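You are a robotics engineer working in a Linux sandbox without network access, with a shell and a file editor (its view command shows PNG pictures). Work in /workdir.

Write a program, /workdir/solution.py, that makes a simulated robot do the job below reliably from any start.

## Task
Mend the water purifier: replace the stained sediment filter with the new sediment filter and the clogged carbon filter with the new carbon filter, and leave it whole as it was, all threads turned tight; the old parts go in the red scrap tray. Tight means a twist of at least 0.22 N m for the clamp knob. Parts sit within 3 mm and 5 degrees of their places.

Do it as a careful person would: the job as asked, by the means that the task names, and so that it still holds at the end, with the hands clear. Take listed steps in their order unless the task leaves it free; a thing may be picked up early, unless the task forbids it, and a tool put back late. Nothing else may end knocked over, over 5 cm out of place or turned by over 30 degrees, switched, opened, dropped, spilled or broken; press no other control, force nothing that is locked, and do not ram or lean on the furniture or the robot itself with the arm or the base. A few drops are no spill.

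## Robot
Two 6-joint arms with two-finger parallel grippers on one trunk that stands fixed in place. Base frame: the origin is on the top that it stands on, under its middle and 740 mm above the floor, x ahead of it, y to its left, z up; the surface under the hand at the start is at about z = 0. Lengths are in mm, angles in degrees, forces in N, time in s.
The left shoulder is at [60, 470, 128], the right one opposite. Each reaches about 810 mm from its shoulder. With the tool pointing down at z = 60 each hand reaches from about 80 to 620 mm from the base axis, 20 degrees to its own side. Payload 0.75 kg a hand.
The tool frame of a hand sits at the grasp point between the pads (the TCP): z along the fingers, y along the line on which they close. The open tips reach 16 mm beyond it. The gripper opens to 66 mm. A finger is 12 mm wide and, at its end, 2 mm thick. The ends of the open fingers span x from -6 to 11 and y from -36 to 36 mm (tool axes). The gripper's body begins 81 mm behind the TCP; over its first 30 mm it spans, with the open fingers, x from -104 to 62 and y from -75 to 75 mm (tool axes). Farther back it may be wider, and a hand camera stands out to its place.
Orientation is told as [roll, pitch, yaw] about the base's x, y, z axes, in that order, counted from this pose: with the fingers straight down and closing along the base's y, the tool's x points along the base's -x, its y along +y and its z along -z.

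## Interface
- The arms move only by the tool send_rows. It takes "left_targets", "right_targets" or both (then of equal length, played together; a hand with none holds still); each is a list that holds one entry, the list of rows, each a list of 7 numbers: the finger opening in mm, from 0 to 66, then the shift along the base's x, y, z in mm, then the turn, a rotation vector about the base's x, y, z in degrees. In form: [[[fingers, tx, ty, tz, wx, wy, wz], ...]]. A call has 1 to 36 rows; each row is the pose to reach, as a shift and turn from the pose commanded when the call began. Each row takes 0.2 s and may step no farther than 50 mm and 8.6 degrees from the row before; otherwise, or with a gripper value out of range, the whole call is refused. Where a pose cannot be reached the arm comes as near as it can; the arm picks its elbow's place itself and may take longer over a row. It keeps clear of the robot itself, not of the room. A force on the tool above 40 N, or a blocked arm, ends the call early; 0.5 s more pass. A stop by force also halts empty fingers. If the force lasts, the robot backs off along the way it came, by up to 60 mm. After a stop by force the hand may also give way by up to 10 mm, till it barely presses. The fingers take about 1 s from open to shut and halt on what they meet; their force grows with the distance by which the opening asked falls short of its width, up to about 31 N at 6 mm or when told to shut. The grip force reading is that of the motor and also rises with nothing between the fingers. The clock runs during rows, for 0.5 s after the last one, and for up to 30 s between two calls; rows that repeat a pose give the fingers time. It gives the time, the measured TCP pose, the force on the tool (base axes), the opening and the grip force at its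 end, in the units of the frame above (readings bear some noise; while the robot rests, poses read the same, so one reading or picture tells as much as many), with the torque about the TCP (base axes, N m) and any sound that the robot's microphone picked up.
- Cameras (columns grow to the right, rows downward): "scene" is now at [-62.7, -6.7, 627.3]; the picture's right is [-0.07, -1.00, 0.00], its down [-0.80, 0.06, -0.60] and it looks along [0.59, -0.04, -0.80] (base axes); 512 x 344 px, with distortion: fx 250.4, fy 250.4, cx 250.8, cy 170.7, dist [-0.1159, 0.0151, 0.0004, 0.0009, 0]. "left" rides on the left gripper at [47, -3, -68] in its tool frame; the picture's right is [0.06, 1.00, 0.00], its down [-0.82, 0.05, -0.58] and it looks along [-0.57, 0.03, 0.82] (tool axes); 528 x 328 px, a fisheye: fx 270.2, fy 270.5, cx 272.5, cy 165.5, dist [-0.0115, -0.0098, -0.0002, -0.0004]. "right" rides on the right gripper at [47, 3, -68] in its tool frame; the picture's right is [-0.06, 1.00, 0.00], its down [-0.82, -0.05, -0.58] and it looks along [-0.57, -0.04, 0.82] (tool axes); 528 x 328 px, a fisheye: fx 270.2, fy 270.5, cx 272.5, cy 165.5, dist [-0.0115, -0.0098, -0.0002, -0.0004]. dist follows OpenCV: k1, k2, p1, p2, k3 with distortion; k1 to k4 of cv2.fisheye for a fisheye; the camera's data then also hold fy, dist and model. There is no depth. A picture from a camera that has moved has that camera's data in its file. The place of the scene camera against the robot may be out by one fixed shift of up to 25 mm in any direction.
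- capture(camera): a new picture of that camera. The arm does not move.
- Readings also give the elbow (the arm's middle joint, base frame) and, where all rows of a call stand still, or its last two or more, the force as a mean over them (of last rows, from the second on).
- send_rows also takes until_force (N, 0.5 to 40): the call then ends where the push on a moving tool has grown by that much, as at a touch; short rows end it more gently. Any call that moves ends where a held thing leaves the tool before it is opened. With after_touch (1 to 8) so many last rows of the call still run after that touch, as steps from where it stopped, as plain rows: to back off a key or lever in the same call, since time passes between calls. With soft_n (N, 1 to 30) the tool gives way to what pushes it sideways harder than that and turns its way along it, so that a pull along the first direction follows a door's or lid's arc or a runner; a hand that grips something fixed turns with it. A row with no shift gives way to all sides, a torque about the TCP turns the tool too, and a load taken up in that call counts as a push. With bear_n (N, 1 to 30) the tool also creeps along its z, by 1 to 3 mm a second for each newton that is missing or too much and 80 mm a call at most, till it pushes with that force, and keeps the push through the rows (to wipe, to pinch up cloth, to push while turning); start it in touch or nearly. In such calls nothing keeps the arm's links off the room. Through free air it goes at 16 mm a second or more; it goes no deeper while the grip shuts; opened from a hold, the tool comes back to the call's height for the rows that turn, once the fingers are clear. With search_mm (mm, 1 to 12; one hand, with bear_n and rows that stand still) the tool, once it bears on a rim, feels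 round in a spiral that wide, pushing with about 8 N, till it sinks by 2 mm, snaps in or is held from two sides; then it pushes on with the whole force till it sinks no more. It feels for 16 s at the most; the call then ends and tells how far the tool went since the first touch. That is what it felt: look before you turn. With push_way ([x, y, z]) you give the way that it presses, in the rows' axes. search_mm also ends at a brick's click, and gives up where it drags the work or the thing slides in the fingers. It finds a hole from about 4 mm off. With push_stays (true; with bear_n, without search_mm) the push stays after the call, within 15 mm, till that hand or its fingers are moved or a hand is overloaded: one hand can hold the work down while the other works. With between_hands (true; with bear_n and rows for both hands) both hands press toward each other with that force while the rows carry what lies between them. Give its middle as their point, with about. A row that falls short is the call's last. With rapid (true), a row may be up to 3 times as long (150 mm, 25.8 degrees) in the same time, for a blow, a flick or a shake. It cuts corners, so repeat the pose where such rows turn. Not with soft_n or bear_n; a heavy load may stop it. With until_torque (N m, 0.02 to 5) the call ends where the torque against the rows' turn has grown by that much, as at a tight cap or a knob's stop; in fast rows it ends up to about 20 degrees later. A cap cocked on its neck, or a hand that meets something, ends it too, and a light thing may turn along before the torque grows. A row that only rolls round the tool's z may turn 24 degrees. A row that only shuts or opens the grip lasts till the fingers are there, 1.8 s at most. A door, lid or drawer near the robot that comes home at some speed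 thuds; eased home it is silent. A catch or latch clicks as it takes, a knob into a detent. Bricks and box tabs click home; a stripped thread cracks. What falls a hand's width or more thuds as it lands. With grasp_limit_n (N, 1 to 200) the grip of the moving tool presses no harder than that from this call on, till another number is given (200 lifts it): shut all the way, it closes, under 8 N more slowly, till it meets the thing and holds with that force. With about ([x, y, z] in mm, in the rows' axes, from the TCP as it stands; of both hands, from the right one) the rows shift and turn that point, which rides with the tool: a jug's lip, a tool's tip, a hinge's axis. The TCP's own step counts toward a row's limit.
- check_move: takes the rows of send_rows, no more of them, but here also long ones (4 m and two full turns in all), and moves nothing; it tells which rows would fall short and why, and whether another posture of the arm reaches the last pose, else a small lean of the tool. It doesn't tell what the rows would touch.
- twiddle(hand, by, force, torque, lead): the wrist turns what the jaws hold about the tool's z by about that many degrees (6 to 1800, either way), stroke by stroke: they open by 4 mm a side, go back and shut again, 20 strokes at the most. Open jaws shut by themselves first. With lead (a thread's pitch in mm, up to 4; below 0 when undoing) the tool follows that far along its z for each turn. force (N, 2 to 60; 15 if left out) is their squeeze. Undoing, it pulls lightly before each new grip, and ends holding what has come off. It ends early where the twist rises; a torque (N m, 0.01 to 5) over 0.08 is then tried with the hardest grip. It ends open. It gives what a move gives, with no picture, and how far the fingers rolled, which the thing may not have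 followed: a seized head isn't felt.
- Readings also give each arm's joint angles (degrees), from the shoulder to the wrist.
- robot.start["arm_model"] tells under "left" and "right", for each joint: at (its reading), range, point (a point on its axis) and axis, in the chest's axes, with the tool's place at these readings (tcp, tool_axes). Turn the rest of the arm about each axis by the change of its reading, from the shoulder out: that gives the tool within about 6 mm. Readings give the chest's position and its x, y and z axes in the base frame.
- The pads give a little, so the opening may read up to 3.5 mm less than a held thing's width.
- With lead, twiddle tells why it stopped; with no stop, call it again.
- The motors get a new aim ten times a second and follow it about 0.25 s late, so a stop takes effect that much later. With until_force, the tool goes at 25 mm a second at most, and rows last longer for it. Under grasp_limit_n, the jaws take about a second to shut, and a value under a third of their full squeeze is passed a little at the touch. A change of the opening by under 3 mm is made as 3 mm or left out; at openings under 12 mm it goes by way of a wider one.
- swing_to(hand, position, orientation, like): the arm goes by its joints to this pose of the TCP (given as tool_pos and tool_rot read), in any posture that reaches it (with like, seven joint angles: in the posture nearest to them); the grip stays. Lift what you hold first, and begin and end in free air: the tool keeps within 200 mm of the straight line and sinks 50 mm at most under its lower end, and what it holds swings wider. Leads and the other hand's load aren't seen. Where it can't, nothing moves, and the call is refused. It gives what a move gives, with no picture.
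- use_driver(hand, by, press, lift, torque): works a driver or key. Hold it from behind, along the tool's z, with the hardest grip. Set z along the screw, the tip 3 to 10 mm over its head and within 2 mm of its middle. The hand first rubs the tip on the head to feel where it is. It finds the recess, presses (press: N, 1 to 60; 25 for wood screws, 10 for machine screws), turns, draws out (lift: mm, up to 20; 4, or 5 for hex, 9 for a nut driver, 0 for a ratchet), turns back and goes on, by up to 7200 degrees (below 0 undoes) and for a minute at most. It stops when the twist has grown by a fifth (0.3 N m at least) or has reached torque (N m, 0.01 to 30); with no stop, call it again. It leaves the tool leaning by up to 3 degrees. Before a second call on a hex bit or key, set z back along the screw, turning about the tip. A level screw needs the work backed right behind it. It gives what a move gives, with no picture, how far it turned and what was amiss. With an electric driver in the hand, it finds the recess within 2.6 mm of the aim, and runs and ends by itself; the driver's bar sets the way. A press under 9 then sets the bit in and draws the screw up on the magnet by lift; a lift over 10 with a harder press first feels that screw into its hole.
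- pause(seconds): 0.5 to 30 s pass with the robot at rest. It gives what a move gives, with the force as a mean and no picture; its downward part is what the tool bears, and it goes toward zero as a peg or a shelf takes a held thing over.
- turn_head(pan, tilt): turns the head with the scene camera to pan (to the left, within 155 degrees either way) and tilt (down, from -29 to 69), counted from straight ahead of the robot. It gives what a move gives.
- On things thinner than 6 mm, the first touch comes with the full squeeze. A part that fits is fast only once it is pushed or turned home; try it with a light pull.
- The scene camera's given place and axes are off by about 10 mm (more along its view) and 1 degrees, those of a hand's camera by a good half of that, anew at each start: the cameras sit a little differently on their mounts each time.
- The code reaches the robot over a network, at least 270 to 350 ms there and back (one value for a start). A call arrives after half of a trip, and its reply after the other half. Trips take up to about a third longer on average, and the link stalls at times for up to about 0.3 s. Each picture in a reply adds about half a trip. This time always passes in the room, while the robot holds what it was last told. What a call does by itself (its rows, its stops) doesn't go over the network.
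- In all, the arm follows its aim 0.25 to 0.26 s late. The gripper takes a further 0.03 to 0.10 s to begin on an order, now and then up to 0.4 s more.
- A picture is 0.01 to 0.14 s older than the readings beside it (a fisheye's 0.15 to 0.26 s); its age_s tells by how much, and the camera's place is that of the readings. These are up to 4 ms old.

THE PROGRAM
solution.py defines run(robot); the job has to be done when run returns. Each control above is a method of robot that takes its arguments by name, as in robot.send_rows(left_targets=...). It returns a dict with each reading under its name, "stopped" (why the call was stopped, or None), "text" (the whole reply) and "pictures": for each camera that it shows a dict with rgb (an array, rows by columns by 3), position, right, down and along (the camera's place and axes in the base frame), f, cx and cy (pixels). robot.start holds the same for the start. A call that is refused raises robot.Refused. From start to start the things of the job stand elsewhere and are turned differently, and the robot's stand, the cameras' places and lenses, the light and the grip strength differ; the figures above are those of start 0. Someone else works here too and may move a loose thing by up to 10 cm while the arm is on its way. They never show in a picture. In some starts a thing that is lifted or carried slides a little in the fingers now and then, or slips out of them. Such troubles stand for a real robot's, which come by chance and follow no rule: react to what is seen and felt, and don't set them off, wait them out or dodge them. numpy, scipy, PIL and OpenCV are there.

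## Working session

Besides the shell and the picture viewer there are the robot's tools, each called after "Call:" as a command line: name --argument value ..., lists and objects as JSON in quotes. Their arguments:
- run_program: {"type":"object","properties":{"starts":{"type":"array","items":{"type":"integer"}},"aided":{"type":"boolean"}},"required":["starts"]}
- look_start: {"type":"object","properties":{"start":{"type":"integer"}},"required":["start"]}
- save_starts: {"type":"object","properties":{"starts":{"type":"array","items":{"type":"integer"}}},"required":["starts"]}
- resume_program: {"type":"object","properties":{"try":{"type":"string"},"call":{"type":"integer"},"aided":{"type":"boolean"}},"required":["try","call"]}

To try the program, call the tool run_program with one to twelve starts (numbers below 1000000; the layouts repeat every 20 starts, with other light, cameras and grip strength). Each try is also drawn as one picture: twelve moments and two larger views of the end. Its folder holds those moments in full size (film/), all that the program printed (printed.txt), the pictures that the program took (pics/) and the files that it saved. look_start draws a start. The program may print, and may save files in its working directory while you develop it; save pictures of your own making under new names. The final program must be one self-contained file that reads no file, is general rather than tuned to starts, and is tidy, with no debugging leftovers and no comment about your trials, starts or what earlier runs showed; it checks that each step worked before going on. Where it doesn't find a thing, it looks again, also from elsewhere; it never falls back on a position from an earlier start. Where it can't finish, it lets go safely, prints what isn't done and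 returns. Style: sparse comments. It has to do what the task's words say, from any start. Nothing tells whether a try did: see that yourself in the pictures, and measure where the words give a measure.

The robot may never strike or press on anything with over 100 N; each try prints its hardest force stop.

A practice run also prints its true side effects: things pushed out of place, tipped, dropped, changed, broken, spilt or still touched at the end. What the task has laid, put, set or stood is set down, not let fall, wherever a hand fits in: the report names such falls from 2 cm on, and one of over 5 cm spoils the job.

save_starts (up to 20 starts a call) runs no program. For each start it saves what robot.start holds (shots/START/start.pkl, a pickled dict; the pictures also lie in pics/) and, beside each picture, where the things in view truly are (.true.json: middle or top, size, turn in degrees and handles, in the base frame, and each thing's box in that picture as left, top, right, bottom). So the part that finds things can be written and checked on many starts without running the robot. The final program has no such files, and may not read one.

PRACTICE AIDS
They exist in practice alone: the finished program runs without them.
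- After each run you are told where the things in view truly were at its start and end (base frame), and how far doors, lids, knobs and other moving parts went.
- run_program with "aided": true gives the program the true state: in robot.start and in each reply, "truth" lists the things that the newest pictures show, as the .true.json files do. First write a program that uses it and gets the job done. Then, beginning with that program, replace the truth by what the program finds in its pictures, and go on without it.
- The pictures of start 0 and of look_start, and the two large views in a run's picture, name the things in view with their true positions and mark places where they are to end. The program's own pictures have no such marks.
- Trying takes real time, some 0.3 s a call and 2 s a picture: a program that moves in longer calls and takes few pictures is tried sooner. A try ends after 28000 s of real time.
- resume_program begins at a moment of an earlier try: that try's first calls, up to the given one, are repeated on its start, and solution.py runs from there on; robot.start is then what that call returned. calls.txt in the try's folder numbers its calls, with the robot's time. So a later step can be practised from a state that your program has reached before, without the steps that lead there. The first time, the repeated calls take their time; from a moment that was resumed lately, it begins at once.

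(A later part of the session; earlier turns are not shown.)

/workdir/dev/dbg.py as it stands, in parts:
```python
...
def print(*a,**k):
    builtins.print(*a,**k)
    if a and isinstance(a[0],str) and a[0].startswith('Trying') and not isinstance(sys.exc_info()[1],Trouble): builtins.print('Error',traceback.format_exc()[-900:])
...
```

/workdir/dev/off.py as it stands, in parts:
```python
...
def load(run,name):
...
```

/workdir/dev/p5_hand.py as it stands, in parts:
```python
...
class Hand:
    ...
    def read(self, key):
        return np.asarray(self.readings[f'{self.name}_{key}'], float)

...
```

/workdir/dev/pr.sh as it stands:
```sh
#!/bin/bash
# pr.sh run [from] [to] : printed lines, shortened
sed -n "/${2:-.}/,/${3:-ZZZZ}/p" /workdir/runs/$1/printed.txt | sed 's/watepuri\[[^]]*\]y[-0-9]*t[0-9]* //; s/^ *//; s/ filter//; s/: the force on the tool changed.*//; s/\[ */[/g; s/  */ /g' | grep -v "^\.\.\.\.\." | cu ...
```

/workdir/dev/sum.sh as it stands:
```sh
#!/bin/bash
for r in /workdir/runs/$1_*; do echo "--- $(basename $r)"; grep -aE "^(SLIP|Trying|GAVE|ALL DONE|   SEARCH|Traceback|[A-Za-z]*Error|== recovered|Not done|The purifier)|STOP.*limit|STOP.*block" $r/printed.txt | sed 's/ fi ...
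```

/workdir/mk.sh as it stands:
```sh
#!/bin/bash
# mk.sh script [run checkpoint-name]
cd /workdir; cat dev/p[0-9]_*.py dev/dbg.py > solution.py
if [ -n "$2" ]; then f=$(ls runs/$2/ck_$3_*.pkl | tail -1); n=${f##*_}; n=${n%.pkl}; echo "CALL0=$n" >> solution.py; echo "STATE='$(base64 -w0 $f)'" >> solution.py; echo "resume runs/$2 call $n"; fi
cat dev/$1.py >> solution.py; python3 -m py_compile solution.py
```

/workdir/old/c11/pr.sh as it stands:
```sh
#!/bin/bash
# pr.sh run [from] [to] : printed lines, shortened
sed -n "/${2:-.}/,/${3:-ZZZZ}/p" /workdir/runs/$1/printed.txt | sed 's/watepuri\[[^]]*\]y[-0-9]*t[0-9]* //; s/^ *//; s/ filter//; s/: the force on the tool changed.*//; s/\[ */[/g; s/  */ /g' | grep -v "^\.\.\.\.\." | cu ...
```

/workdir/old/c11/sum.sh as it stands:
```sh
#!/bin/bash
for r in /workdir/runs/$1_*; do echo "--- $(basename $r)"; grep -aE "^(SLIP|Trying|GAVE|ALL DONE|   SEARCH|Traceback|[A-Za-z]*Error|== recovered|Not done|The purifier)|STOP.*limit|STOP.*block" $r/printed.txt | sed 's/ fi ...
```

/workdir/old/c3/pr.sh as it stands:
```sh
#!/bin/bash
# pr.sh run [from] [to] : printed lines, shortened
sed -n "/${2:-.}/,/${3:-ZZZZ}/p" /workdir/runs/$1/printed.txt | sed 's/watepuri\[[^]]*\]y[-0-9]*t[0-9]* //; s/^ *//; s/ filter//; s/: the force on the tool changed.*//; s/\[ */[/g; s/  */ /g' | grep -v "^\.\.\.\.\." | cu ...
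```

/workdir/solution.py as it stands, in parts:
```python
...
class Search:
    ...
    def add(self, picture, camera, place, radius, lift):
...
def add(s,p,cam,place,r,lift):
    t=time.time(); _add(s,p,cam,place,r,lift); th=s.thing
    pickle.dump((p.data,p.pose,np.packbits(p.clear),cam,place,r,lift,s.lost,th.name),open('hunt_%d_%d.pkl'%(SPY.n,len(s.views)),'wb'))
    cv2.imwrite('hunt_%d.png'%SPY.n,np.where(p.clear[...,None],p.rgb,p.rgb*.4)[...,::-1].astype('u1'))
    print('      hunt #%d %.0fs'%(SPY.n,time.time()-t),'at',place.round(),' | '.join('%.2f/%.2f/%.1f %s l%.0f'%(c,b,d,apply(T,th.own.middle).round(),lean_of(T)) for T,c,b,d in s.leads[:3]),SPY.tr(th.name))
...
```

```bash
cd /workdir; cat > /tmp/cov.py <<'E'
import pickle,numpy as np,glob,sys
np.set_printoptions(precision=1,suppress=True,linewidth=200)
R=lambda a:np.array([[np.cos(np.radians(a)),-np.sin(np.radians(a))],[np.sin(np.radians(a)),np.cos(np.radians(a))]])
out=[]
for f in sorted(sum([glob.glob(f'runs/{p}*/log.pkl') for p in sys.argv[1:]],[])):
    txt=open(f.replace('log.pkl','printed.txt'),errors='ignore').read()
    if 'ALL DONE' not in txt or 's12 done' not in txt or 's0 done' not in txt: continue
    L=pickle.load(open(f,'rb')); T=[{t['name']:t for t in o['truth']} for n,k,o in L if o.get('truth')]
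    T=[t for t in T if 'water purifier' in t and 'purifier cover' in t]
    def rel(t):
        P,C=t['water purifier'],t['purifier cover']; return np.array([*(R(-P['yaw'])@(np.array(C['centre'])-P['centre'])[:2]),C['centre'][2],(C['yaw']-P['yaw']+180)%360-180])
    d=rel(T[-1])-rel(T[0]); out.append((np.hypot(*d[:2]),f.split('/')[1],d,[l[l.index('cover')+6:l.index(']')+1] for l in txt.split('\n') if 'CHECK' in l and ' cover' in l][-1:]))
print(T[-1]['purifier cover'])
for o in sorted(out,key=lambda o:-o[0])[:22]: print('%.1f'%o[0],*o[1:])
print(len(out),np.percentile([o[0] for o in out],[50,80,95]),np.abs([o[2] for o in out]).max(0))
E
python3 /tmp/cov.py 06 07 08
```

```text
{'name': 'purifier cover', 'centre': [384.0, 22.0, 164.0], 'size': [150.0, 150.0, 78.0], 'yaw': -130.0, 'tilt': 0, 'foot_top_z': [125.0, 203.0]}
5.1 069_start76 [  5.1  -0.5   4.  -89. ] []
2.2 074_start80 [ 0.6 -2.2  0.   1. ] ['[ 0.8  0.2 -0.8  0.5 -0.8  0.8]']
2.0 081_start114 [-1.9  0.7  0.   0. ] ['0.928 puricove[295, 18, 164]']
2.0 085_start111 [ 2.  -0.2  0.  -1. ] ['0.98 [ 0.  -0.9  0.2  0.2  0.  -0.6]']
2.0 085_start120 [ 1.3 -1.5  0.  -1. ] ['0.98 [ 0.5 -0.5 -0.6  0.2  0.  -0.5]']
2.0 075_start86 [1.6 1.1 0.  0. ] ['0.904 puricove[268, -1, 164]']
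2.0 081_start107 [ 1.6 -1.1  0.   0. ] ['0.864 puricove[267, -43, 164]']
1.4 075_start85 [-1.4  0.1  0.   0. ] ['0.941 puricove[384, 23, 164]']
1.4 079_start96 [-0.8 -1.2  0.  -1. ] ['0.970 puricove[348, 78, 164]']
1.4 081_start116 [-0.8 -1.2  0.  -2. ] ['0.939 puricove[348, 78, 164]']
1.4 079_start97 [ 1. -1.  0. -1.] ['0.951 puricove[300, -67, 164]']
1.4 079_start98 [-1.2 -0.8  0.   0. ] ['0.962 puricove[332, 18, 164]']
1.4 081_start118 [-0.8  1.2  0.  -1. ] ['0.898 puricove[334, 18, 164]']
1.4 079_start104 [ 1.1  0.9  0.  -1. ] ['0.959 puricove[286, 83, 164]']
1.4 081_start113 [ 0.   1.4  0.  -1. ] ['0.876 puricove[218, 29, 164]']
1.4 060_start102 [ 1.4 -0.1  0.   0. ] []
1.4 081_start111 [ 1.1  0.9  0.  -1. ] ['0.952 puricove[281, -52, 164]']
1.4 069_start75 [-0.5 -1.3  0.   0. ] []
1.4 085_start122 [-0.1 -1.4  0.  -1. ] ['0.98 [-0.3 -1.2 -0.   0.   0.1 -0.5]']
1.4 074_start81 [1.4 0.1 0.  1. ] ['[ 0.4 -0.6 -1.  -0.7 -0.6  0.4]']
1.0 068_start73 [ -0.7   0.7   0.  -89. ] []
1.0 081_start112 [ 1.  -0.3  0.  -1. ] ['0.951 puricove[214, -26, 164]']
51 [1.  1.4 2. ] [  5.1   2.2   4.  180. ]
```

```bash
cd /workdir; cat >> /tmp/cov.py <<'E'
print([(o[1],o[2][3]) for o in out if abs(o[2][3])>3])
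E
python3 /tmp/cov.py 06 07 08 | tail -1; for r in 075 078 079 081 085; do dev/sum.sh $r | grep -a -B30 'cover at\|head at' | grep -a -e '---\|cover at\|head at' | cut -c1-60 | grep -a -B1 SLIP | grep -av '^--$'; done
```

```text
[('068_start70', np.float64(-180.0)), ('068_start73', np.float64(-89.0)), ('069_start76', np.float64(-89.0)), ('074_start76', np.float64(89.0))]
--- 075_start86
SLIP 25 cover at [276.3 1.9 183. ] t=62 stopped in row 9 (ri
--- 075_start87
SLIP 26 cover at [279.2 -40.1 178.7] t=63 stopped in row 9 (
SLIP 352 head at [89.3 -199.2 35. ] t=997 stopped in row 5 (
--- 081_start107
SLIP 116 head at [271.2 -49.8 142.8] t=317 stopped in row 7 
SLIP 312 head at [107.3 -191.5 57.6] t=941 stopped in row 7 
SLIP 362 head at [81.3 -184. 33.5] t=1087 stopped in row 5 (
SLIP 414 head at [90.4 -171.9 68.7] t=1246 stopped in row 6 
--- 085_start124
SLIP 116 head at [21. 226.2 21. ] t=318 stopped in row 6 (le
```

View /workdir/runs/085_start124/film.png

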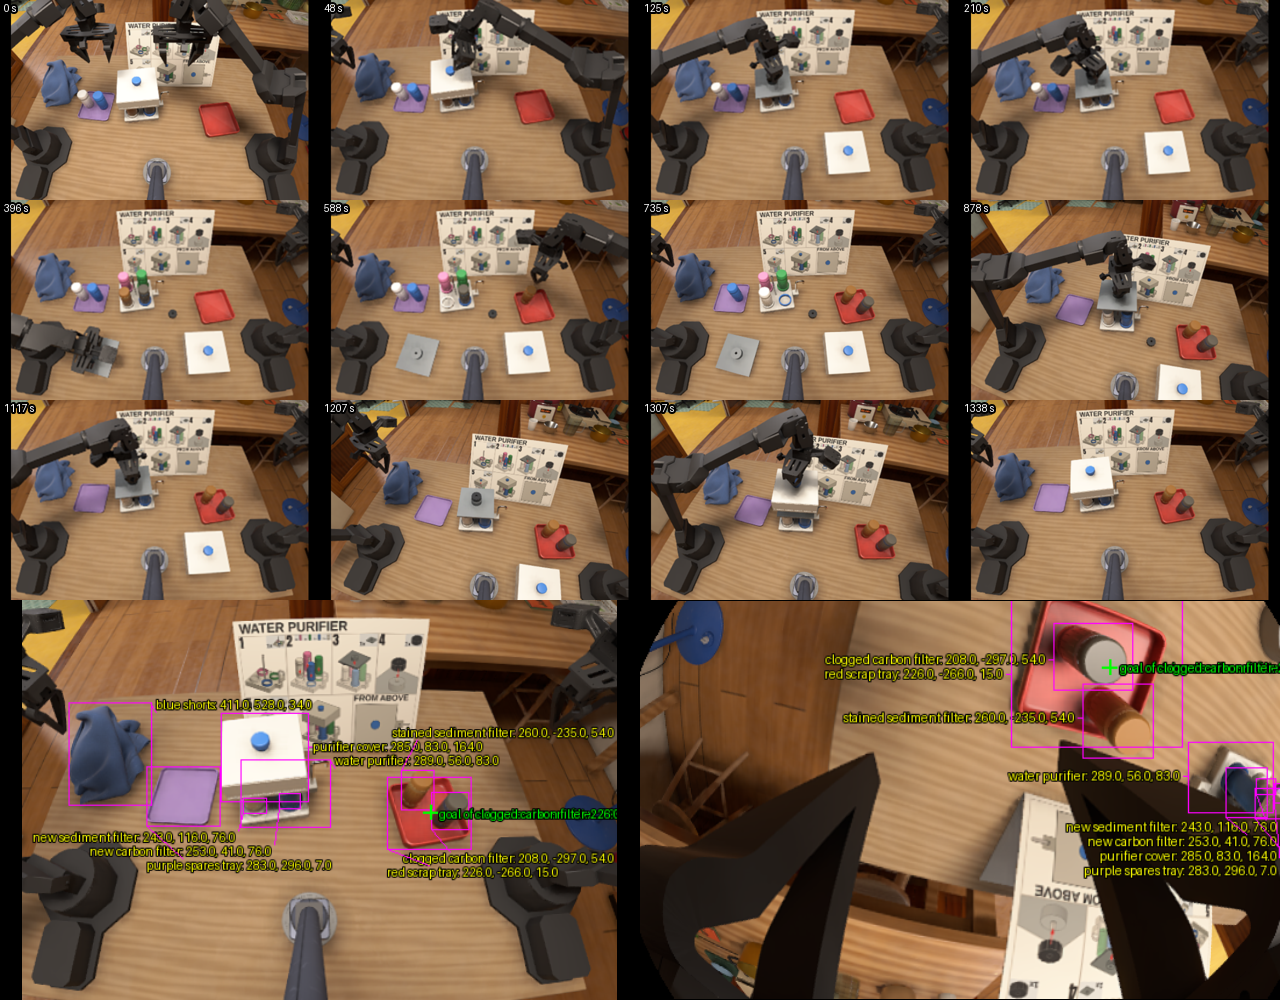

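```bash
cd /workdir; mkdir -p old/c12; cp dev/p[0-9]_*.py old/c12/; cat dev/final.sh; dev/final.sh; python3 - <<'E'
import ast,re,collections
src=open('solution.py').read(); t=ast.parse(src)
words=collections.Counter(re.findall(r'[A-Za-z_]\w*',src))
names=set()
for n in ast.walk(t):
    if isinstance(n,(ast.FunctionDef,ast.ClassDef)): names.add(n.name)
    if isinstance(n,ast.Name) and isinstance(n.ctx,ast.Store): names.add(n.id)
    if isinstance(n,ast.Attribute) and isinstance(n.ctx,ast.Store): names.add(n.attr)
    if isinstance(n,ast.alias): names.add(n.asname or n.name)
    if isinstance(n,ast.arg): names.add(n.arg)
print([n for n in names if words[n]<2])
for f in ast.walk(t):
    if isinstance(f,ast.FunctionDef):
        st={n.id for n in ast.walk(f) if isinstance(n,ast.Name) and isinstance(n.ctx,ast.Store)}|{a.arg for a in f.args.args}
        ld={n.id for n in ast.walk(f) if isinstance(n,ast.Name) and isinstance(n.ctx,ast.Load)}
        if st-ld-{'_','self'}: print(f.name,st-ld-{'_','self'})
print(max(map(len,src.split('\n'))),sum(len(l)>130 for l in src.split('\n')),src.count('\n'))
E
grep -n 'truth\|open(' solution.py
```

```text
#!/bin/bash
cd /workdir; cat dev/p[0-9]_*.py > solution.py; python3 -m py_compile solution.py; wc -l solution.py; python3 -m pyflakes solution.py 2>/dev/null
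1900 solution.py
[]
146 15 1900
```

Call:
run_program --starts '[300,301,302,303,304,305,306,307,308,309]'

```text
start 300: the program ran to its end; ended at 1216 s after 424 calls; force stops 0; side effects: none; picture: runs/095_start300/film.png
truly, at the start (base frame, mm): water purifier middle [245.0, -114.0, 83.0], turned -132.0 degrees; new sediment filter middle [299.0, 289.0, 54.0], turned -87.0 degrees; new carbon filter middle [302.0, 217.0, 54.0], turned -87.0 degrees; purifier cover middle [264.0, -94.0, 164.0], turned -132.0 degrees; stained sediment filter middle [261.0, -40.0, 76.0], turned -132.0 degrees; clogged carbon filter middle [210.0, -96.0, 76.0], turned -132.0 degrees; scrap top [302.0, -334.0, 4.0], turned -90.0 degrees; red scrap tray middle [302.0, -334.0, 15.0], turned -90.0 degrees; purple spares tray middle [300.0, 253.0, 7.0], turned -87.0 degrees; purifier leaflet middle [549.0, -86.0, 133.0], turned -90.0 degrees
truly, at the end (base frame, mm): water purifier middle [246.0, -114.0, 83.0], turned -132.0 degrees; new sediment filter middle [261.0, -40.0, 76.0], turned -128.0 degrees; new carbon filter middle [210.0, -97.0, 76.0], turned -107.0 degrees; membrane filter middle [266.0, -147.0, 76.0], turned -132.0 degrees; mineral filter middle [318.0, -91.0, 76.0], turned -132.0 degrees; purifier cover middle [264.0, -94.0, 164.0], turned -133.0 degrees; stained sediment filter middle [333.0, -312.0, 54.0], turned 178.0 degrees; clogged carbon filter middle [277.0, -364.0, 54.0], turned 161.0 degrees; scrap top [302.0, -334.0, 4.0], turned -90.0 degrees; red scrap tray middle [302.0, -334.0, 15.0], turned -90.0 degrees; purple spares tray middle [301.0, 253.0, 7.0], turned -87.0 degrees; blue shorts middle [461.0, 478.0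, 34.0], its own corners (two of the hem, then the upper outer ends) [[471.0, 524.0, 1.0], [342.0, 515.0, 1.0], [343.0, 410.0, 6.0], [491.0, 385.0, 2.0]], the middle of its top edge [385.0, 458.0, 1.0], 18% lying open
The purifier is mended.

start 301: the program ran to its end; ended at 1462 s after 488 calls; force stops 0; side effects: none; picture: runs/095_start301/film.png
truly, at the start (base frame, mm): water purifier middle [259.0, -27.0, 83.0], turned -49.0 degrees; new sediment filter middle [346.0, 339.0, 54.0], turned -90.0 degrees; new carbon filter middle [346.0, 267.0, 54.0], turned -90.0 degrees; mineral filter middle [245.0, 48.0, 76.0], turned -49.0 degrees; purifier cover middle [241.0, -6.0, 164.0], turned -49.0 degrees; stained sediment filter middle [188.0, -2.0, 76.0], turned -49.0 degrees; clogged carbon filter middle [238.0, -59.0, 76.0], turned -49.0 degrees; scrap top [324.0, -295.0, 4.0], turned -111.0 degrees; purifier leaflet middle [545.0, -5.0, 133.0], turned -89.0 degrees; purple spares tray middle [346.0, 303.0, 7.0], turned -90.0 degrees; red scrap tray middle [324.0, -295.0, 15.0], turned -111.0 degrees
truly, at the end (base frame, mm): water purifier middle [259.0, -27.0, 83.0], turned -49.0 degrees; new sediment filter middle [188.0, -2.0, 76.0], turned -53.0 degrees; new carbon filter middle [237.0, -60.0, 76.0], turned -168.0 degrees; membrane filter middle [295.0, -10.0, 76.0], turned -50.0 degrees; mineral filter middle [245.0, 48.0, 76.0], turned -49.0 degrees; purifier cover middle [241.0, -7.0, 164.0], turned -49.0 degrees; stained sediment filter middle [364.0, -279.0, 54.0], turned -21.0 degrees; clogged carbon filter middle [292.0, -315.0, 54.0], turned -71.0 degrees; scrap top [324.0, -295.0, 4.0], turned -111.0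 degrees; red scrap tray middle [324.0, -295.0, 15.0], turned -111.0 degrees; purple spares tray middle [346.0, 303.0, 7.0], turned -90.0 degrees; blue shorts middle [461.0, 528.0, 34.0], its own corners (two of the hem, then the upper outer ends) [[471.0, 574.0, 1.0], [342.0, 565.0, 1.0], [343.0, 460.0, 6.0], [491.0, 435.0, 2.0]], the middle of its top edge [385.0, 508.0, 1.0], 18% lying open
Trying to scrap the clogged carbon filter: the clogged carbon filter slipped out of the fingers.
The purifier is mended.

start 302: the program ran to its end; ended at 1570 s after 550 calls; force stops 0; side effects: none; picture: runs/095_start302/film.png
truly, at the start (base frame, mm): water purifier middle [251.0, -89.0, 83.0], turned -39.0 degrees; new sediment filter middle [286.0, 212.0, 54.0], turned 13.0 degrees; new carbon filter middle [350.0, 154.0, 54.0], turned -57.0 degrees; membrane filter middle [283.0, -66.0, 76.0], turned -39.0 degrees; mineral filter middle [224.0, -18.0, 76.0], turned -39.0 degrees; purifier cover middle [229.0, -72.0, 164.0], turned -39.0 degrees; stained sediment filter middle [176.0, -77.0, 76.0], turned -39.0 degrees; clogged carbon filter middle [235.0, -125.0, 76.0], turned -39.0 degrees; scrap top [284.0, -423.0, 4.0], turned -52.0 degrees; blue shorts middle [461.0, 428.0, 34.0], its own corners (two of the hem, then the upper outer ends) [[471.0, 474.0, 1.0], [342.0, 465.0, 1.0], [343.0, 360.0, 6.0], [491.0, 335.0, 2.0]], the middle of its top edge [385.0, 408.0, 1.0], 18% lying open; red scrap tray middle [284.0, -423.0, 15.0], turned -52.0 degrees; purifier leaflet middle [562.0, -103.0, 133.0], turned -88.0 degrees; purple spares tray middle [330.0, 185.0, 7.0], turned -57.0 degrees
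truly, at the end (base frame, mm): water purifier middle [251.0, -89.0, 83.0], turned -39.0 degrees; new sediment filter middle [175.0, -77.0, 76.0], turned -93.0 degrees; new carbon filter middle [235.0, -125.0, 76.0], turned -120.0 degrees; membrane filter middle [283.0, -66.0, 76.0], turned -39.0 degrees; mineral filter middle [224.0, -18.0, 76.0], turned -39.0 degrees; filter head middle [228.0, -72.0, 135.0], turned -39.0 degrees; purifier cover middle [228.0, -71.0, 164.0], turned -39.0 degrees; stained sediment filter middle [324.0, -430.0, 54.0], turned -32.0 degrees; clogged carbon filter middle [245.0, -424.0, 54.0], turned -81.0 degrees; scrap top [284.0, -423.0, 4.0], turned -52.0 degrees; red scrap tray middle [284.0, -423.0, 15.0], turned -52.0 degrees; blue shorts middle [461.0, 428.0, 34.0], its own corners (two of the hem, then the upper outer ends) [[471.0, 474.0, 1.0], [342.0, 465.0, 1.0], [343.0, 360.0, 6.0], [491.0, 335.0, 2.0]], the middle of its top edge [385.0, 408.0, 1.0], 18% lying open; purple spares tray middle [329.0, 186.0, 7.0], turned -58.0 degrees
Trying to put the filter head back: the filter head slipped out of the fingers.
The purifier is mended.

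start 303: the program ran to its end; ended at 1231 s after 443 calls; force stops 0; side effects: none; picture: runs/095_start303/film.png
truly, at the start (base frame, mm): water purifier middle [336.0, 4.0, 83.0], turned -137.0 degrees; new sediment filter middle [381.0, 331.0, 54.0], turned -111.0 degrees; new carbon filter middle [374.0, 255.0, 54.0], turned -89.0 degrees; membrane filter middle [354.0, -31.0, 76.0], turned -137.0 degrees; purifier cover middle [356.0, 23.0, 164.0], turned -137.0 degrees; stained sediment filter middle [358.0, 76.0, 76.0], turned -137.0 degrees; clogged carbon filter middle [302.0, 24.0, 76.0], turned -137.0 degrees; scrap top [364.0, -238.0, 4.0], turned -112.0 degrees; red scrap tray middle [364.0, -238.0, 15.0], turned -112.0 degrees; purple spares tray middle [373.0, 291.0, 7.0], turned -89.0 degrees; purifier leaflet middle [600.0, 92.0, 133.0], turned -94.0 degrees
truly, at the end (base frame, mm): water purifier middle [336.0, 4.0, 83.0], turned -137.0 degrees; new sediment filter middle [359.0, 76.0, 76.0], turned -150.0 degrees; new carbon filter middle [303.0, 25.0, 76.0], turned -69.0 degrees; membrane filter middle [354.0, -31.0, 76.0], turned -137.0 degrees; filter head middle [356.0, 22.0, 135.0], turned -138.0 degrees; purifier cover middle [357.0, 23.0, 164.0], turned -138.0 degrees; clamp knob middle [356.0, 22.0, 162.0], turned 103.0 degrees; stained sediment filter middle [405.0, -229.0, 54.0], turned -157.0 degrees; clogged carbon filter middle [333.0, -258.0, 54.0], turned 173.0 degrees; scrap top [365.0, -238.0, 4.0], turned -112.0 degrees; purple spares tray middle [373.0, 291.0, 7.0], turned -89.0 degrees; red scrap tray middle [365.0, -238.0, 15.0], turned -112.0 degrees; blue shorts middle [511.0, 528.0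, 34.0], its own corners (two of the hem, then the upper outer ends) [[521.0, 574.0, 1.0], [392.0, 565.0, 1.0], [393.0, 460.0, 6.0], [541.0, 435.0, 2.0]], the middle of its top edge [435.0, 508.0, 1.0], 18% lying open
The purifier is mended.

start 304: the program ran to its end; ended at 1394 s after 459 calls; force stops 0; side effects: wp cover is still touched; picture: runs/095_start304/film.png
truly, at the start (base frame, mm): water purifier middle [289.0, 56.0, 83.0], turned -82.0 degrees; new sediment filter middle [285.0, 332.0, 54.0], turned -94.0 degrees; new carbon filter middle [281.0, 261.0, 54.0], turned -94.0 degrees; membrane filter middle [329.0, 52.0, 76.0], turned -82.0 degrees; purifier cover middle [285.0, 84.0, 164.0], turned -82.0 degrees; stained sediment filter middle [242.0, 116.0, 76.0], turned -82.0 degrees; clogged carbon filter middle [253.0, 41.0, 76.0], turned -82.0 degrees; scrap top [226.0, -267.0, 4.0], turned -82.0 degrees; purifier leaflet middle [504.0, -56.0, 133.0], turned -89.0 degrees; purple spares tray middle [283.0, 296.0, 7.0], turned -94.0 degrees; red scrap tray middle [226.0, -267.0, 15.0], turned -82.0 degrees; blue shorts middle [411.0, 528.0, 34.0], its own corners (two of the hem, then the upper outer ends) [[421.0, 574.0, 1.0], [292.0, 565.0, 1.0], [293.0, 460.0, 6.0], [441.0, 435.0, 2.0]], the middle of its top edge [335.0, 508.0, 1.0], 18% lying open
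truly, at the end (base frame, mm): water purifier middle [289.0, 56.0, 83.0], turned -82.0 degrees; new sediment filter middle [242.0, 116.0, 76.0], turned -68.0 degrees; new carbon filter middle [253.0, 40.0, 76.0], turned -127.0 degrees; filter head middle [285.0, 83.0, 135.0], turned -82.0 degrees; purifier cover middle [25.0, -96.0, 59.0], turned 119.0 degrees; clamp knob middle [286.0, 84.0, 162.0], turned -159.0 degrees; stained sediment filter middle [259.0, -236.0, 54.0], turned -166.0 degrees; clogged carbon filter middle [206.0, -298.0, 54.0], turned -119.0 degrees; scrap top [226.0, -266.0, 4.0], turned -82.0 degrees; purple spares tray middle [283.0, 296.0, 7.0], turned -94.0 degrees; red scrap tray middle [226.0, -266.0, 15.0], turned -82.0 degrees; blue shorts middle [411.0, 528.0, 34.0], its own corners (two of the hem, then the upper outer ends) [[421.0, 574.0, 1.0], [292.0, 565.0, 1.0], [293.0, 460.0, 6.0], [441.0, 435.0, 2.0]], the middle of its top edge [335.0, 508.0, 1.0], 18% lying open
Trying to scrap the stained sediment filter: the stained sediment filter slipped out of the fingers.
Trying to put the cover back: the cover slipped out of the fingers.
Trying to put the cover back: the left hand cannot reach so far.
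Trying to put the cover back: the left hand cannot reach so far.
Trying to put the cover back: the left hand cannot reach so far.
Trying to put the cover back: the left hand cannot reach so far.
Trying to put the cover back: the left hand cannot reach so far.
Trying to put the cover back: the left hand cannot reach so far.
Trying to put the cover back: the left hand cannot reach so far.
Trying to free the hands: the left hand cannot reach so far.
Trying to free the hands: the cover slipped out of the fingers.
Not done: put the cover back.

start 305: the program ran to its end; ended at 1271 s after 453 calls; force stops 0; side effects: none; picture: runs/095_start305/film.png
truly, at the start (base frame, mm): water purifier middle [365.0, 1.0, 83.0], turned -130.0 degrees; new sediment filter middle [360.0, 324.0, 54.0], turned -86.0 degrees; new carbon filter middle [365.0, 252.0, 54.0], turned -86.0 degrees; membrane filter middle [388.0, -32.0, 76.0], turned -130.0 degrees; purifier cover middle [383.0, 22.0, 164.0], turned -130.0 degrees; stained sediment filter middle [378.0, 75.0, 76.0], turned -130.0 degrees; clogged carbon filter middle [329.0, 17.0, 76.0], turned -130.0 degrees; scrap top [407.0, -240.0, 4.0], turned -77.0 degrees; red scrap tray middle [407.0, -240.0, 15.0], turned -77.0 degrees; purple spares tray middle [363.0, 288.0, 7.0], turned -86.0 degrees; purifier leaflet middle [616.0, 23.0, 133.0], turned -88.0 degrees
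truly, at the end (base frame, mm): water purifier middle [365.0, 1.0, 83.0], turned -130.0 degrees; new sediment filter middle [379.0, 75.0, 76.0], turned -128.0 degrees; new carbon filter middle [330.0, 17.0, 76.0], turned -147.0 degrees; membrane filter middle [388.0, -32.0, 76.0], turned -130.0 degrees; filter head middle [383.0, 22.0, 135.0], turned -129.0 degrees; purifier cover middle [383.0, 23.0, 164.0], turned -130.0 degrees; clamp knob middle [383.0, 22.0, 162.0], turned 115.0 degrees; stained sediment filter middle [429.0, -212.0, 54.0], turned -156.0 degrees; clogged carbon filter middle [387.0, -272.0, 54.0], turned -152.0 degrees; scrap top [407.0, -240.0, 4.0], turned -77.0 degrees; purple spares tray middle [363.0, 288.0, 7.0], turned -86.0 degrees; red scrap tray middle [407.0, -240.0, 15.0], turned -77.0 degrees; blue shorts middle [511.0, 528.0, 34.0], its own corners (two of the hem, then the upper outer ends) [[521.0, 574.0, 1.0], [392.0, 565.0, 1.0], [393.0, 460.0, 6.0], [541.0, 435.0, 2.0]], the middle of its top edge [435.0, 508.0, 1.0], 18% lying open
The purifier is mended.

start 306: the program ran to its end; ended at 1145 s after 406 calls; force stops 0; side effects: none; picture: runs/095_start306/film.png
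truly, at the start (base frame, mm): water purifier middle [252.0, -22.0, 83.0], turned -125.0 degrees; new sediment filter middle [385.0, 326.0, 54.0], turned -81.0 degrees; new carbon filter middle [397.0, 255.0, 54.0], turned -81.0 degrees; membrane filter middle [278.0, -52.0, 76.0], turned -125.0 degrees; purifier cover middle [268.0, 1.0, 164.0], turned -125.0 degrees; stained sediment filter middle [258.0, 53.0, 76.0], turned -125.0 degrees; clogged carbon filter middle [215.0, -9.0, 76.0], turned -125.0 degrees; scrap top [330.0, -288.0, 4.0], turned -113.0 degrees; red scrap tray middle [330.0, -288.0, 15.0], turned -113.0 degrees; purple spares tray middle [391.0, 291.0, 7.0], turned -81.0 degrees; purifier leaflet middle [612.0, 96.0, 133.0], turned -88.0 degrees
truly, at the end (base frame, mm): water purifier middle [252.0, -22.0, 83.0], turned -125.0 degrees; new sediment filter middle [259.0, 53.0, 76.0], turned -110.0 degrees; new carbon filter middle [215.0, -8.0, 76.0], turned -125.0 degrees; membrane filter middle [277.0, -53.0, 76.0], turned -125.0 degrees; purifier cover middle [269.0, 0.0, 164.0], turned -126.0 degrees; stained sediment filter middle [372.0, -270.0, 54.0], turned 174.0 degrees; clogged carbon filter middle [304.0, -304.0, 54.0], turned -141.0 degrees; scrap top [330.0, -288.0, 4.0], turned -113.0 degrees; red scrap tray middle [330.0, -288.0, 15.0], turned -113.0 degrees; purple spares tray middle [391.0, 291.0, 7.0], turned -81.0 degrees; blue shorts middle [511.0, 528.0, 34.0], its own corners (two of the hem, then the upper outer ends) [[521.0, 574.0, 1.0], [392.0, 565.0, 1.0], [393.0, 460.0, 6.0], [541.0, 435.0, 2.0]], the middle of its top edge [435.0, 508.0, 1.0], 18% lying open
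The purifier is mended.

start 307: the program ran to its end; ended at 1158 s after 410 calls; force stops 0; side effects: none; picture: runs/095_start307/film.png
truly, at the start (base frame, mm): water purifier middle [283.0, -64.0, 83.0], turned -55.0 degrees; new sediment filter middle [376.0, 289.0, 54.0], turned -86.0 degrees; new carbon filter middle [360.0, 218.0, 54.0], turned -52.0 degrees; mineral filter middle [276.0, 12.0, 76.0], turned -55.0 degrees; purifier cover middle [267.0, -41.0, 164.0], turned -55.0 degrees; stained sediment filter middle [214.0, -32.0, 76.0], turned -55.0 degrees; clogged carbon filter middle [258.0, -94.0, 76.0], turned -55.0 degrees; scrap top [375.0, -345.0, 4.0], turned -80.0 degrees; red scrap tray middle [375.0, -345.0, 15.0], turned -80.0 degrees; purifier leaflet middle [589.0, -97.0, 133.0], turned -87.0 degrees; purple spares tray middle [379.0, 253.0, 7.0], turned -86.0 degrees
truly, at the end (base frame, mm): water purifier middle [283.0, -64.0, 83.0], turned -55.0 degrees; new sediment filter middle [214.0, -31.0, 76.0], turned -39.0 degrees; new carbon filter middle [257.0, -94.0, 76.0], turned -127.0 degrees; membrane filter middle [320.0, -50.0, 76.0], turned -55.0 degrees; mineral filter middle [276.0, 12.0, 76.0], turned -56.0 degrees; purifier cover middle [267.0, -42.0, 164.0], turned -56.0 degrees; stained sediment filter middle [397.0, -313.0, 54.0], turned -22.0 degrees; clogged carbon filter middle [353.0, -384.0, 54.0], turned -67.0 degrees; scrap top [375.0, -345.0, 4.0], turned -80.0 degrees; red scrap tray middle [375.0, -345.0, 15.0], turned -80.0 degrees; purple spares tray middle [379.0, 253.0, 7.0], turned -86.0 degrees; blue shorts middle [511.0, 478.0, 34.0], its own corners (two of the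 hem, then the upper outer ends) [[521.0, 524.0, 1.0], [392.0, 515.0, 1.0], [393.0, 410.0, 6.0], [541.0, 385.0, 2.0]], the middle of its top edge [435.0, 458.0, 1.0], 18% lying open
The purifier is mended.

start 308: the program ran to its end; ended at 1109 s after 392 calls; force stops 0; side effects: none; picture: runs/095_start308/film.png
truly, at the start (base frame, mm): water purifier middle [231.0, -2.0, 83.0], turned -42.0 degrees; new sediment filter middle [338.0, 330.0, 54.0], turned -77.0 degrees; new carbon filter middle [369.0, 257.0, 54.0], turned -73.0 degrees; membrane filter middle [265.0, 19.0, 76.0], turned -42.0 degrees; mineral filter middle [208.0, 70.0, 76.0], turned -42.0 degrees; purifier cover middle [211.0, 17.0, 164.0], turned -42.0 degrees; stained sediment filter middle [157.0, 14.0, 76.0], turned -42.0 degrees; scrap top [462.0, -217.0, 4.0], turned -91.0 degrees; purple spares tray middle [359.0, 292.0, 7.0], turned -73.0 degrees; red scrap tray middle [462.0, -217.0, 15.0], turned -91.0 degrees; purifier leaflet middle [609.0, 93.0, 133.0], turned -85.0 degrees
truly, at the end (base frame, mm): water purifier middle [231.0, -2.0, 83.0], turned -42.0 degrees; new sediment filter middle [157.0, 14.0, 76.0], turned 161.0 degrees; new carbon filter middle [214.0, -37.0, 76.0], turned -90.0 degrees; membrane filter middle [265.0, 19.0, 76.0], turned -43.0 degrees; mineral filter middle [208.0, 70.0, 76.0], turned -43.0 degrees; purifier cover middle [212.0, 16.0, 164.0], turned -42.0 degrees; stained sediment filter middle [498.0, -191.0, 54.0], turned -16.0 degrees; clogged carbon filter middle [452.0, -244.0, 54.0], turned -56.0 degrees; scrap top [462.0, -217.0, 4.0], turned -91.0 degrees; purple spares tray middle [359.0, 292.0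, 7.0], turned -73.0 degrees; blue shorts middle [511.0, 528.0, 34.0], its own corners (two of the hem, then the upper outer ends) [[521.0, 574.0, 1.0], [392.0, 565.0, 1.0], [393.0, 460.0, 6.0], [541.0, 435.0, 2.0]], the middle of its top edge [435.0, 508.0, 1.0], 18% lying open; red scrap tray middle [462.0, -217.0, 15.0], turned -91.0 degrees
The purifier is mended.

start 309: the program ran to its end; ended at 1201 s after 416 calls; force stops 0; side effects: none; picture: runs/095_start309/film.png
truly, at the start (base frame, mm): water purifier middle [289.0, -34.0, 83.0], turned -120.0 degrees; new sediment filter middle [358.0, 323.0, 54.0], turned -88.0 degrees; new carbon filter middle [361.0, 251.0, 54.0], turned -88.0 degrees; membrane filter middle [316.0, -62.0, 76.0], turned -120.0 degrees; purifier cover middle [303.0, -10.0, 164.0], turned -120.0 degrees; stained sediment filter middle [289.0, 42.0, 76.0], turned -120.0 degrees; clogged carbon filter middle [251.0, -24.0, 76.0], turned -120.0 degrees; scrap top [428.0, -292.0, 4.0], turned -61.0 degrees; red scrap tray middle [428.0, -292.0, 15.0], turned -61.0 degrees; purple spares tray middle [360.0, 287.0, 7.0], turned -88.0 degrees; purifier leaflet middle [611.0, 97.0, 133.0], turned -91.0 degrees
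truly, at the end (base frame, mm): water purifier middle [288.0, -34.0, 83.0], turned -121.0 degrees; new sediment filter middle [289.0, 41.0, 76.0], turned -75.0 degrees; new carbon filter middle [250.0, -24.0, 76.0], turned -120.0 degrees; membrane filter middle [316.0, -62.0, 76.0], turned -121.0 degrees; purifier cover middle [303.0, -11.0, 164.0], turned -121.0 degrees; stained sediment filter middle [464.0, -303.0, 54.0], turned 152.0 degrees; clogged carbon filter middle [382.0, -279.0, 54.0], turned -153.0 degrees; scrap top [428.0, -292.0, 4.0], turned -61.0 degrees; purple spares tray middle [360.0, 287.0, 7.0], turned -88.0 degrees; red scrap tray middle [428.0, -292.0, 15.0], turned -61.0 degrees; blue shorts middle [511.0, 528.0, 34.0], its own corners (two of the hem, then the upper outer ends) [[521.0, 574.0, 1.0], [392.0, 565.0, 1.0], [393.0, 460.0, 6.0], [541.0, 435.0, 2.0]], the middle of its top edge [435.0, 508.0, 1.0], 18% lying open
The purifier is mended.
```

```bash
cd /workdir; cp solution.py old/final_095.py; tail -75 runs/095_start304/calls.txt | tr '\n' ';'; ls runs/095_start304/pics | tail -24 | tr '\n' ' '; ls runs/095_start304/film
```

```text
385 1161.3 s send_rows;386 1161.6 s capture;387 1164.7 s send_rows;388 1175.0 s send_rows;389 1176.8 s send_rows;390 1181.3 s send_rows;391 1181.6 s capture;392 1186.6 s send_rows;393 1190.3 s send_rows;394 1194.0 s send_rows;395 1194.3 s capture;396 1196.7 s send_rows;397 1203.2 s send_rows;398 1204.5 s send_rows;399 1205.7 s send_rows;400 1207.0 s send_rows;401 1208.7 s send_rows;402 1211.4 s send_rows;403 1213.2 s send_rows;404 1217.1 s send_rows;405 1217.5 s capture;406 1221.7 s turn_head;407 1222.1 s capture;408 1230.0 s send_rows;409 1231.5 s send_rows;410 1232.0 s capture;411 1237.8 s send_rows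;412 1238.2 s capture;413 1243.4 s send_rows;414 1247.0 s send_rows;415 1247.4 s capture;416 1253.2 s send_rows;417 1253.5 s capture;418 1255.9 s send_rows;419 1258.0 s send_rows;420 1262.1 s send_rows;421 1264.3 s send_rows;422 1266.6 s send_rows;423 1269.0 s send_rows;424 1273.6 s send_rows;425 1275.2 s turn_head;426 1275.5 s capture;427 1306.5 s send_rows;428 1306.8 s capture;429 1319.5 s send_rows;430 1324.6 s send_rows;431 1325.0 s capture;432 1330.2 s send_rows;433 1330.6 s capture;434 1336.2 s send_rows;435 1339.9 s send_rows;436 1340.2 s capture;437 1342.6 s send_rows;438 1344.7 s send_rows;439 1347.6 s send_rows;440 1349.7 s send_rows;441 1351.6 s send_rows;442 1353.7 s send_rows;443 1355.6 s send_rows;444 1357.7 s send_rows;445 1359.8 s send_rows;446 1361.9 s send_rows;447 1363.8 s send_rows;448 1365.8 s send_rows;449 1368.1 s send_rows;450 1370.2 s send_rows;451 1372.5 s send_rows;452 1374.6 s send_rows;453 1376.8 s send_rows;454 1378.8 s send_rows;455 1382.6 s send_rows;456 1384.9 s send_rows;457 1387.2 s send_rows;458 1389.1 s send_rows;459 1393.5 s send_rows;442_left.json 442_left.png 452_scene.json 452_scene.png 454_scene.json 454_scene.png 457_right.json 457_right.png 459_right.json 459_right.png 462_right.json 462_right.png 464_right.json 464_right.png 473_scene.json 473_scene.png 475_right.json 475_right.png 478_left.json 478_left.png 480_left.json 480_left.png 483_left.json 483_left.png 00_0s.png
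01_34s.png
02_108s.png
03_172s.png
04_280s.png
05_543s.png
06_615s.png
07_822s.png
08_910s.png
09_1008s.png
10_1276s.png
11_1394s.png
```

View /workdir/runs/095_start304/film.png

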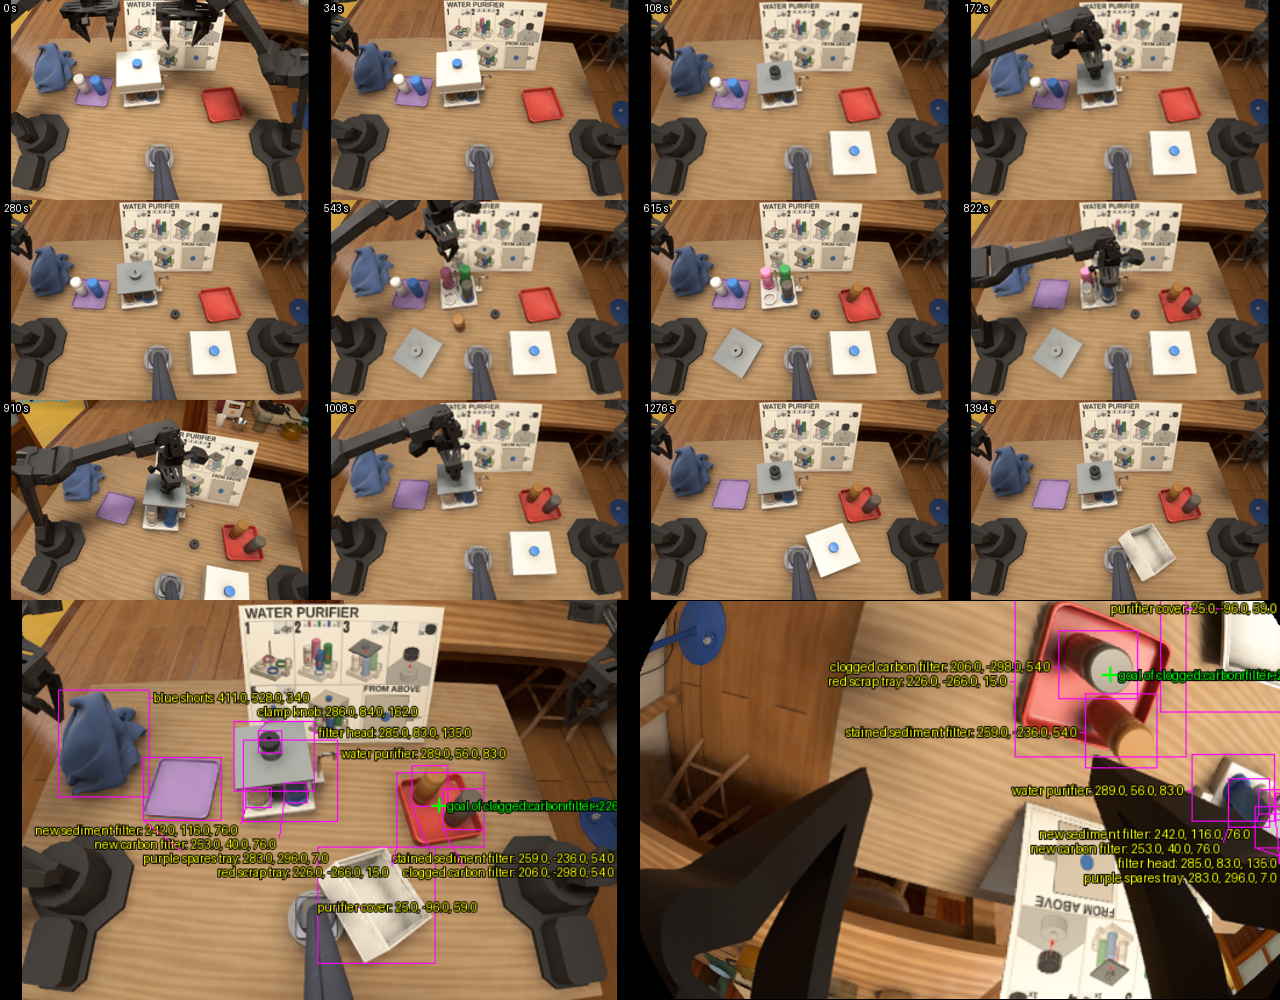

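```bash
cd /workdir; ./mk.sh g6
```

```text
(no output)
```

Call:
run_program --starts '[304]' --aided true

```text
start 304: the program ran to its end; ended at 1187 s after 424 calls; force stops 0; side effects: none; picture: runs/096_start304/film.png
truly, at the start (base frame, mm): water purifier middle [289.0, 56.0, 83.0], turned -82.0 degrees; new sediment filter middle [285.0, 332.0, 54.0], turned -94.0 degrees; new carbon filter middle [281.0, 261.0, 54.0], turned -94.0 degrees; membrane filter middle [329.0, 52.0, 76.0], turned -82.0 degrees; purifier cover middle [285.0, 84.0, 164.0], turned -82.0 degrees; stained sediment filter middle [242.0, 116.0, 76.0], turned -82.0 degrees; clogged carbon filter middle [253.0, 41.0, 76.0], turned -82.0 degrees; scrap top [226.0, -267.0, 4.0], turned -82.0 degrees; purifier leaflet middle [504.0, -56.0, 133.0], turned -89.0 degrees; purple spares tray middle [283.0, 296.0, 7.0], turned -94.0 degrees; red scrap tray middle [226.0, -267.0, 15.0], turned -82.0 degrees; blue shorts middle [411.0, 528.0, 34.0], its own corners (two of the hem, then the upper outer ends) [[421.0, 574.0, 1.0], [292.0, 565.0, 1.0], [293.0, 460.0, 6.0], [441.0, 435.0, 2.0]], the middle of its top edge [335.0, 508.0, 1.0], 18% lying open
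truly, at the end (base frame, mm): water purifier middle [289.0, 56.0, 83.0], turned -82.0 degrees; new sediment filter middle [243.0, 116.0, 76.0], turned -68.0 degrees; new carbon filter middle [253.0, 41.0, 76.0], turned -128.0 degrees; mineral filter middle [318.0, 126.0, 76.0], turned -81.0 degrees; purifier cover middle [285.0, 85.0, 164.0], turned -83.0 degrees; stained sediment filter middle [257.0, -236.0, 54.0], turned -158.0 degrees; clogged carbon filter middle [209.0, -298.0, 54.0], turned -128.0 degrees; scrap top [226.0, -266.0, 4.0], turned -82.0 degrees; purple spares tray middle [283.0, 296.0, 7.0], turned -94.0 degrees; red scrap tray middle [226.0, -266.0, 15.0], turned -82.0 degrees; blue shorts middle [411.0, 528.0, 34.0], its own corners (two of the hem, then the upper outer ends) [[421.0, 574.0, 1.0], [292.0, 565.0, 1.0], [293.0, 460.0, 6.0], [441.0, 435.0, 2.0]], the middle of its top edge [335.0, 508.0, 1.0], 18% lying open
...........................................................................................................................................................................................................................................................................................................................................................................................................................................................................................................................................................................................................................................................................................................................................................................................................................................................................................................................................................................................................................................................................................................................................................................................................................................................................................................................................................................................................................................................................................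........................................................................................................................................................................................................................................................................................................................................................................................................................................................................................................................................................................................................................................................................................................................................................................................................................................................................................................................................................................................................................................................................................................
```

```bash
cd /workdir; dev/sum.sh 096 | cut -c1-170; W=190 dev/pr.sh 096_start304 | grep -v '^$' | awk '/s11 done/,0' | head -60
```

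```text
--- 096_start304
ALL DONE
== s11 done at call 369, t=1040
choose left cover cost 12 spin 3 lean 24 0.8s
choose right cover cost 15 spin -52 lean 28 0.9s
spot #373 purifier ok q0.87 c1.00 0.7s [282.4 75.6 0. ] y-82 puricove[26, -191, 39]y-89t0
choose left cover cost 12 spin 3 lean 24 0.9s
look #376 r cover ok q0.93 c1.00 3.0s [24.7 -188.1] y-0.8 d [-2.2 -4.2] skew [2.9 -1.2] rise 5.0 puricove[26, -191, 39]y-89t0
choose right cover cost 5 spin 52 lean 0 1.0s
look #378 r cover ok q0.92 c0.93 1.2s [22.3 -188.6] y-0.4 d [-2.4 -0.5] skew [3.1 -1.2] rise 4.7 puricove[26, -191, 39]y-89t0
look #381 r cover ok q0.90 c0.89 1.7s [22.1 -188.1] y-0.3 d [-0.1 0.5] skew [3. -1.3] rise 4.3 puricove[26, -191, 39]y-89t0
look #383 r cover ok q0.89 c0.81 0.3s [22.1 -188.1] y-0.1 d [-0. 0.1] skew [2.9 -1.4] rise 4.1 puricove[26, -191, 39]y-89t0
close_in #383 t1082 right [19.4 -186.2 82.8] z [0.1 0.2 -57.3] q6 -50.0 F [-0.5 0.5 0.5] Tz -0.04 w 54.1
seize #384 t1085 right [19.4 -186.2 82.8] z [0.1 0.2 -57.3] q6 -50.0 F [-0.6 1.5 1.6] Tz -0.02 w 32.7
lift #385 t1087 right [20.1 -190. 100.6] z [0.2 -1. -57.3] q6 -50.1 F [-0.1 0.3 -5.6] Tz -0.03 w 32.7
carry #386 t1091 right [129.3 -96.8 117.1] z [0.3 1.1 -57.3] q6 -9.6 F [-1.5 -5.7 -2.8] Tz 0.08 w 32.7
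inspect #387 cover ok [3.2 0.2 82.8] axis [-0.1 -0.3] at [129.6 -98.5 34.2] y-59.8 puricove[133, -106, 73]y-148t1
bear 2.1 #389 t1097 right [130. -93.3 85. ] z [0.6 1.4 -57.3] q6 -8.6 F [0.6 1.7 1.1] Tz 0.03 w 32.7
bear 0.8 #390 t1099 right [129.9 -92.7 83.7] z [0.6 1.5 -57.3] q6 -8.6 F [0.3 0.2 5.4] Tz 0.09 w 32.7
look #393 r cover ok q0.93 c0.89 0.9s [130.9 -95.9] y-60.3 d [0.3 -2.1] skew [2.8 -1.3] rise 4.6 puricove[134, -101, 39]y-149t0
look #398 l cover ok q0.86 c0.95 1.5s [125.4 -104.8] y-58.8 d [-5.5 -9. ] skew [-2.6 0.5] rise 1.2 puricove[134, -101, 39]y-149t0
choose left cover cost 5 spin -5 lean 4 0.7s
look #400 l cover ok q0.92 c0.95 1.0s [123.8 -106.8] y-59.4 d [-1.5 -1.9] skew [-2.8 0.3] rise 0.7 puricove[134, -101, 39]y-149t0
look #404 l cover ok q0.88 c0.93 0.3s [124.1 -107. ] y-59.5 d [0.2 -0.2] skew [-2.8 0.3] rise 0.5 puricove[135, -102, 39]y-149t0
close_in #404 t1136 left [123.8 -108.6 83.2] z [0. -4.1 -57.2] q6 -5.9 F [-0.8 5.4 -1.8] Tz -0.03 w 53.8
seize #405 t1139 left [124. -109.3 83.4] z [0.2 -4.3 -57.1] q6 -5.9 F [1.7 -11.1 4.4] Tz -0.01 w 32.7
lift #406 t1141 left [123.7 -108. 109.3] z [0. -4.2 -57.1] q6 -5.9 F [-1.9 16.9 -5. ] Tz 0.06 w 32.7
inspect #407 cover ok [7.9 -0. 82.9] axis [-4.3 -0.1] at [123.5 -106.1 26.1] y-59.3 puricove[134, -101, 65]y-149t0
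carry #408 t1146 left [283.1 63.7 271.1] z [3.9 -0.2 -57.2] q6 37.4 F [5.5 -12. 4.3] Tz -0.05 w 32.7
inspect #409 cover ok [8.1 -0.1 82.9] axis [-4.4 0.1] at [281.2 66.6 187.9] y6.5 puricove[286, 75, 230]y-84t2
guide #410 q0.00 guess [7.1 -0.3 62.9] seen [8.6 1. 63.3] y-1.4 lean [1.5 0. ] true [8.8 -0.3] 66.0 y-2 t2
guide #413 q0.00 guess [-0.6 0.1 56.8] seen [-0.5 -0.7 57. ] y0.1 lean [-0.4 -0.1] true [-1.6 -1.9] 59.0 y0 t0
guide #416 q0.00 guess [0.2 1.4 19.3] seen [-0.6 1.4 19.5] y0.5 lean [-0.1 -0.1] true [-1.3 0.1] 21.0 y1 t0
bear -0.1 #418 t1176 left [281. 75.9 208.2] z [4.6 -2. -57.1] q6 40.0 F [2.9 -5.7 4.4] Tz 0.09 w 32.7
CHECK #424 cover 0.98 [-0.7 0.9 0.5 0. -0. -0.5] puricove[285, 85, 164]y-83t0
== s12 done at call 424, t=1186
ALL DONE
```

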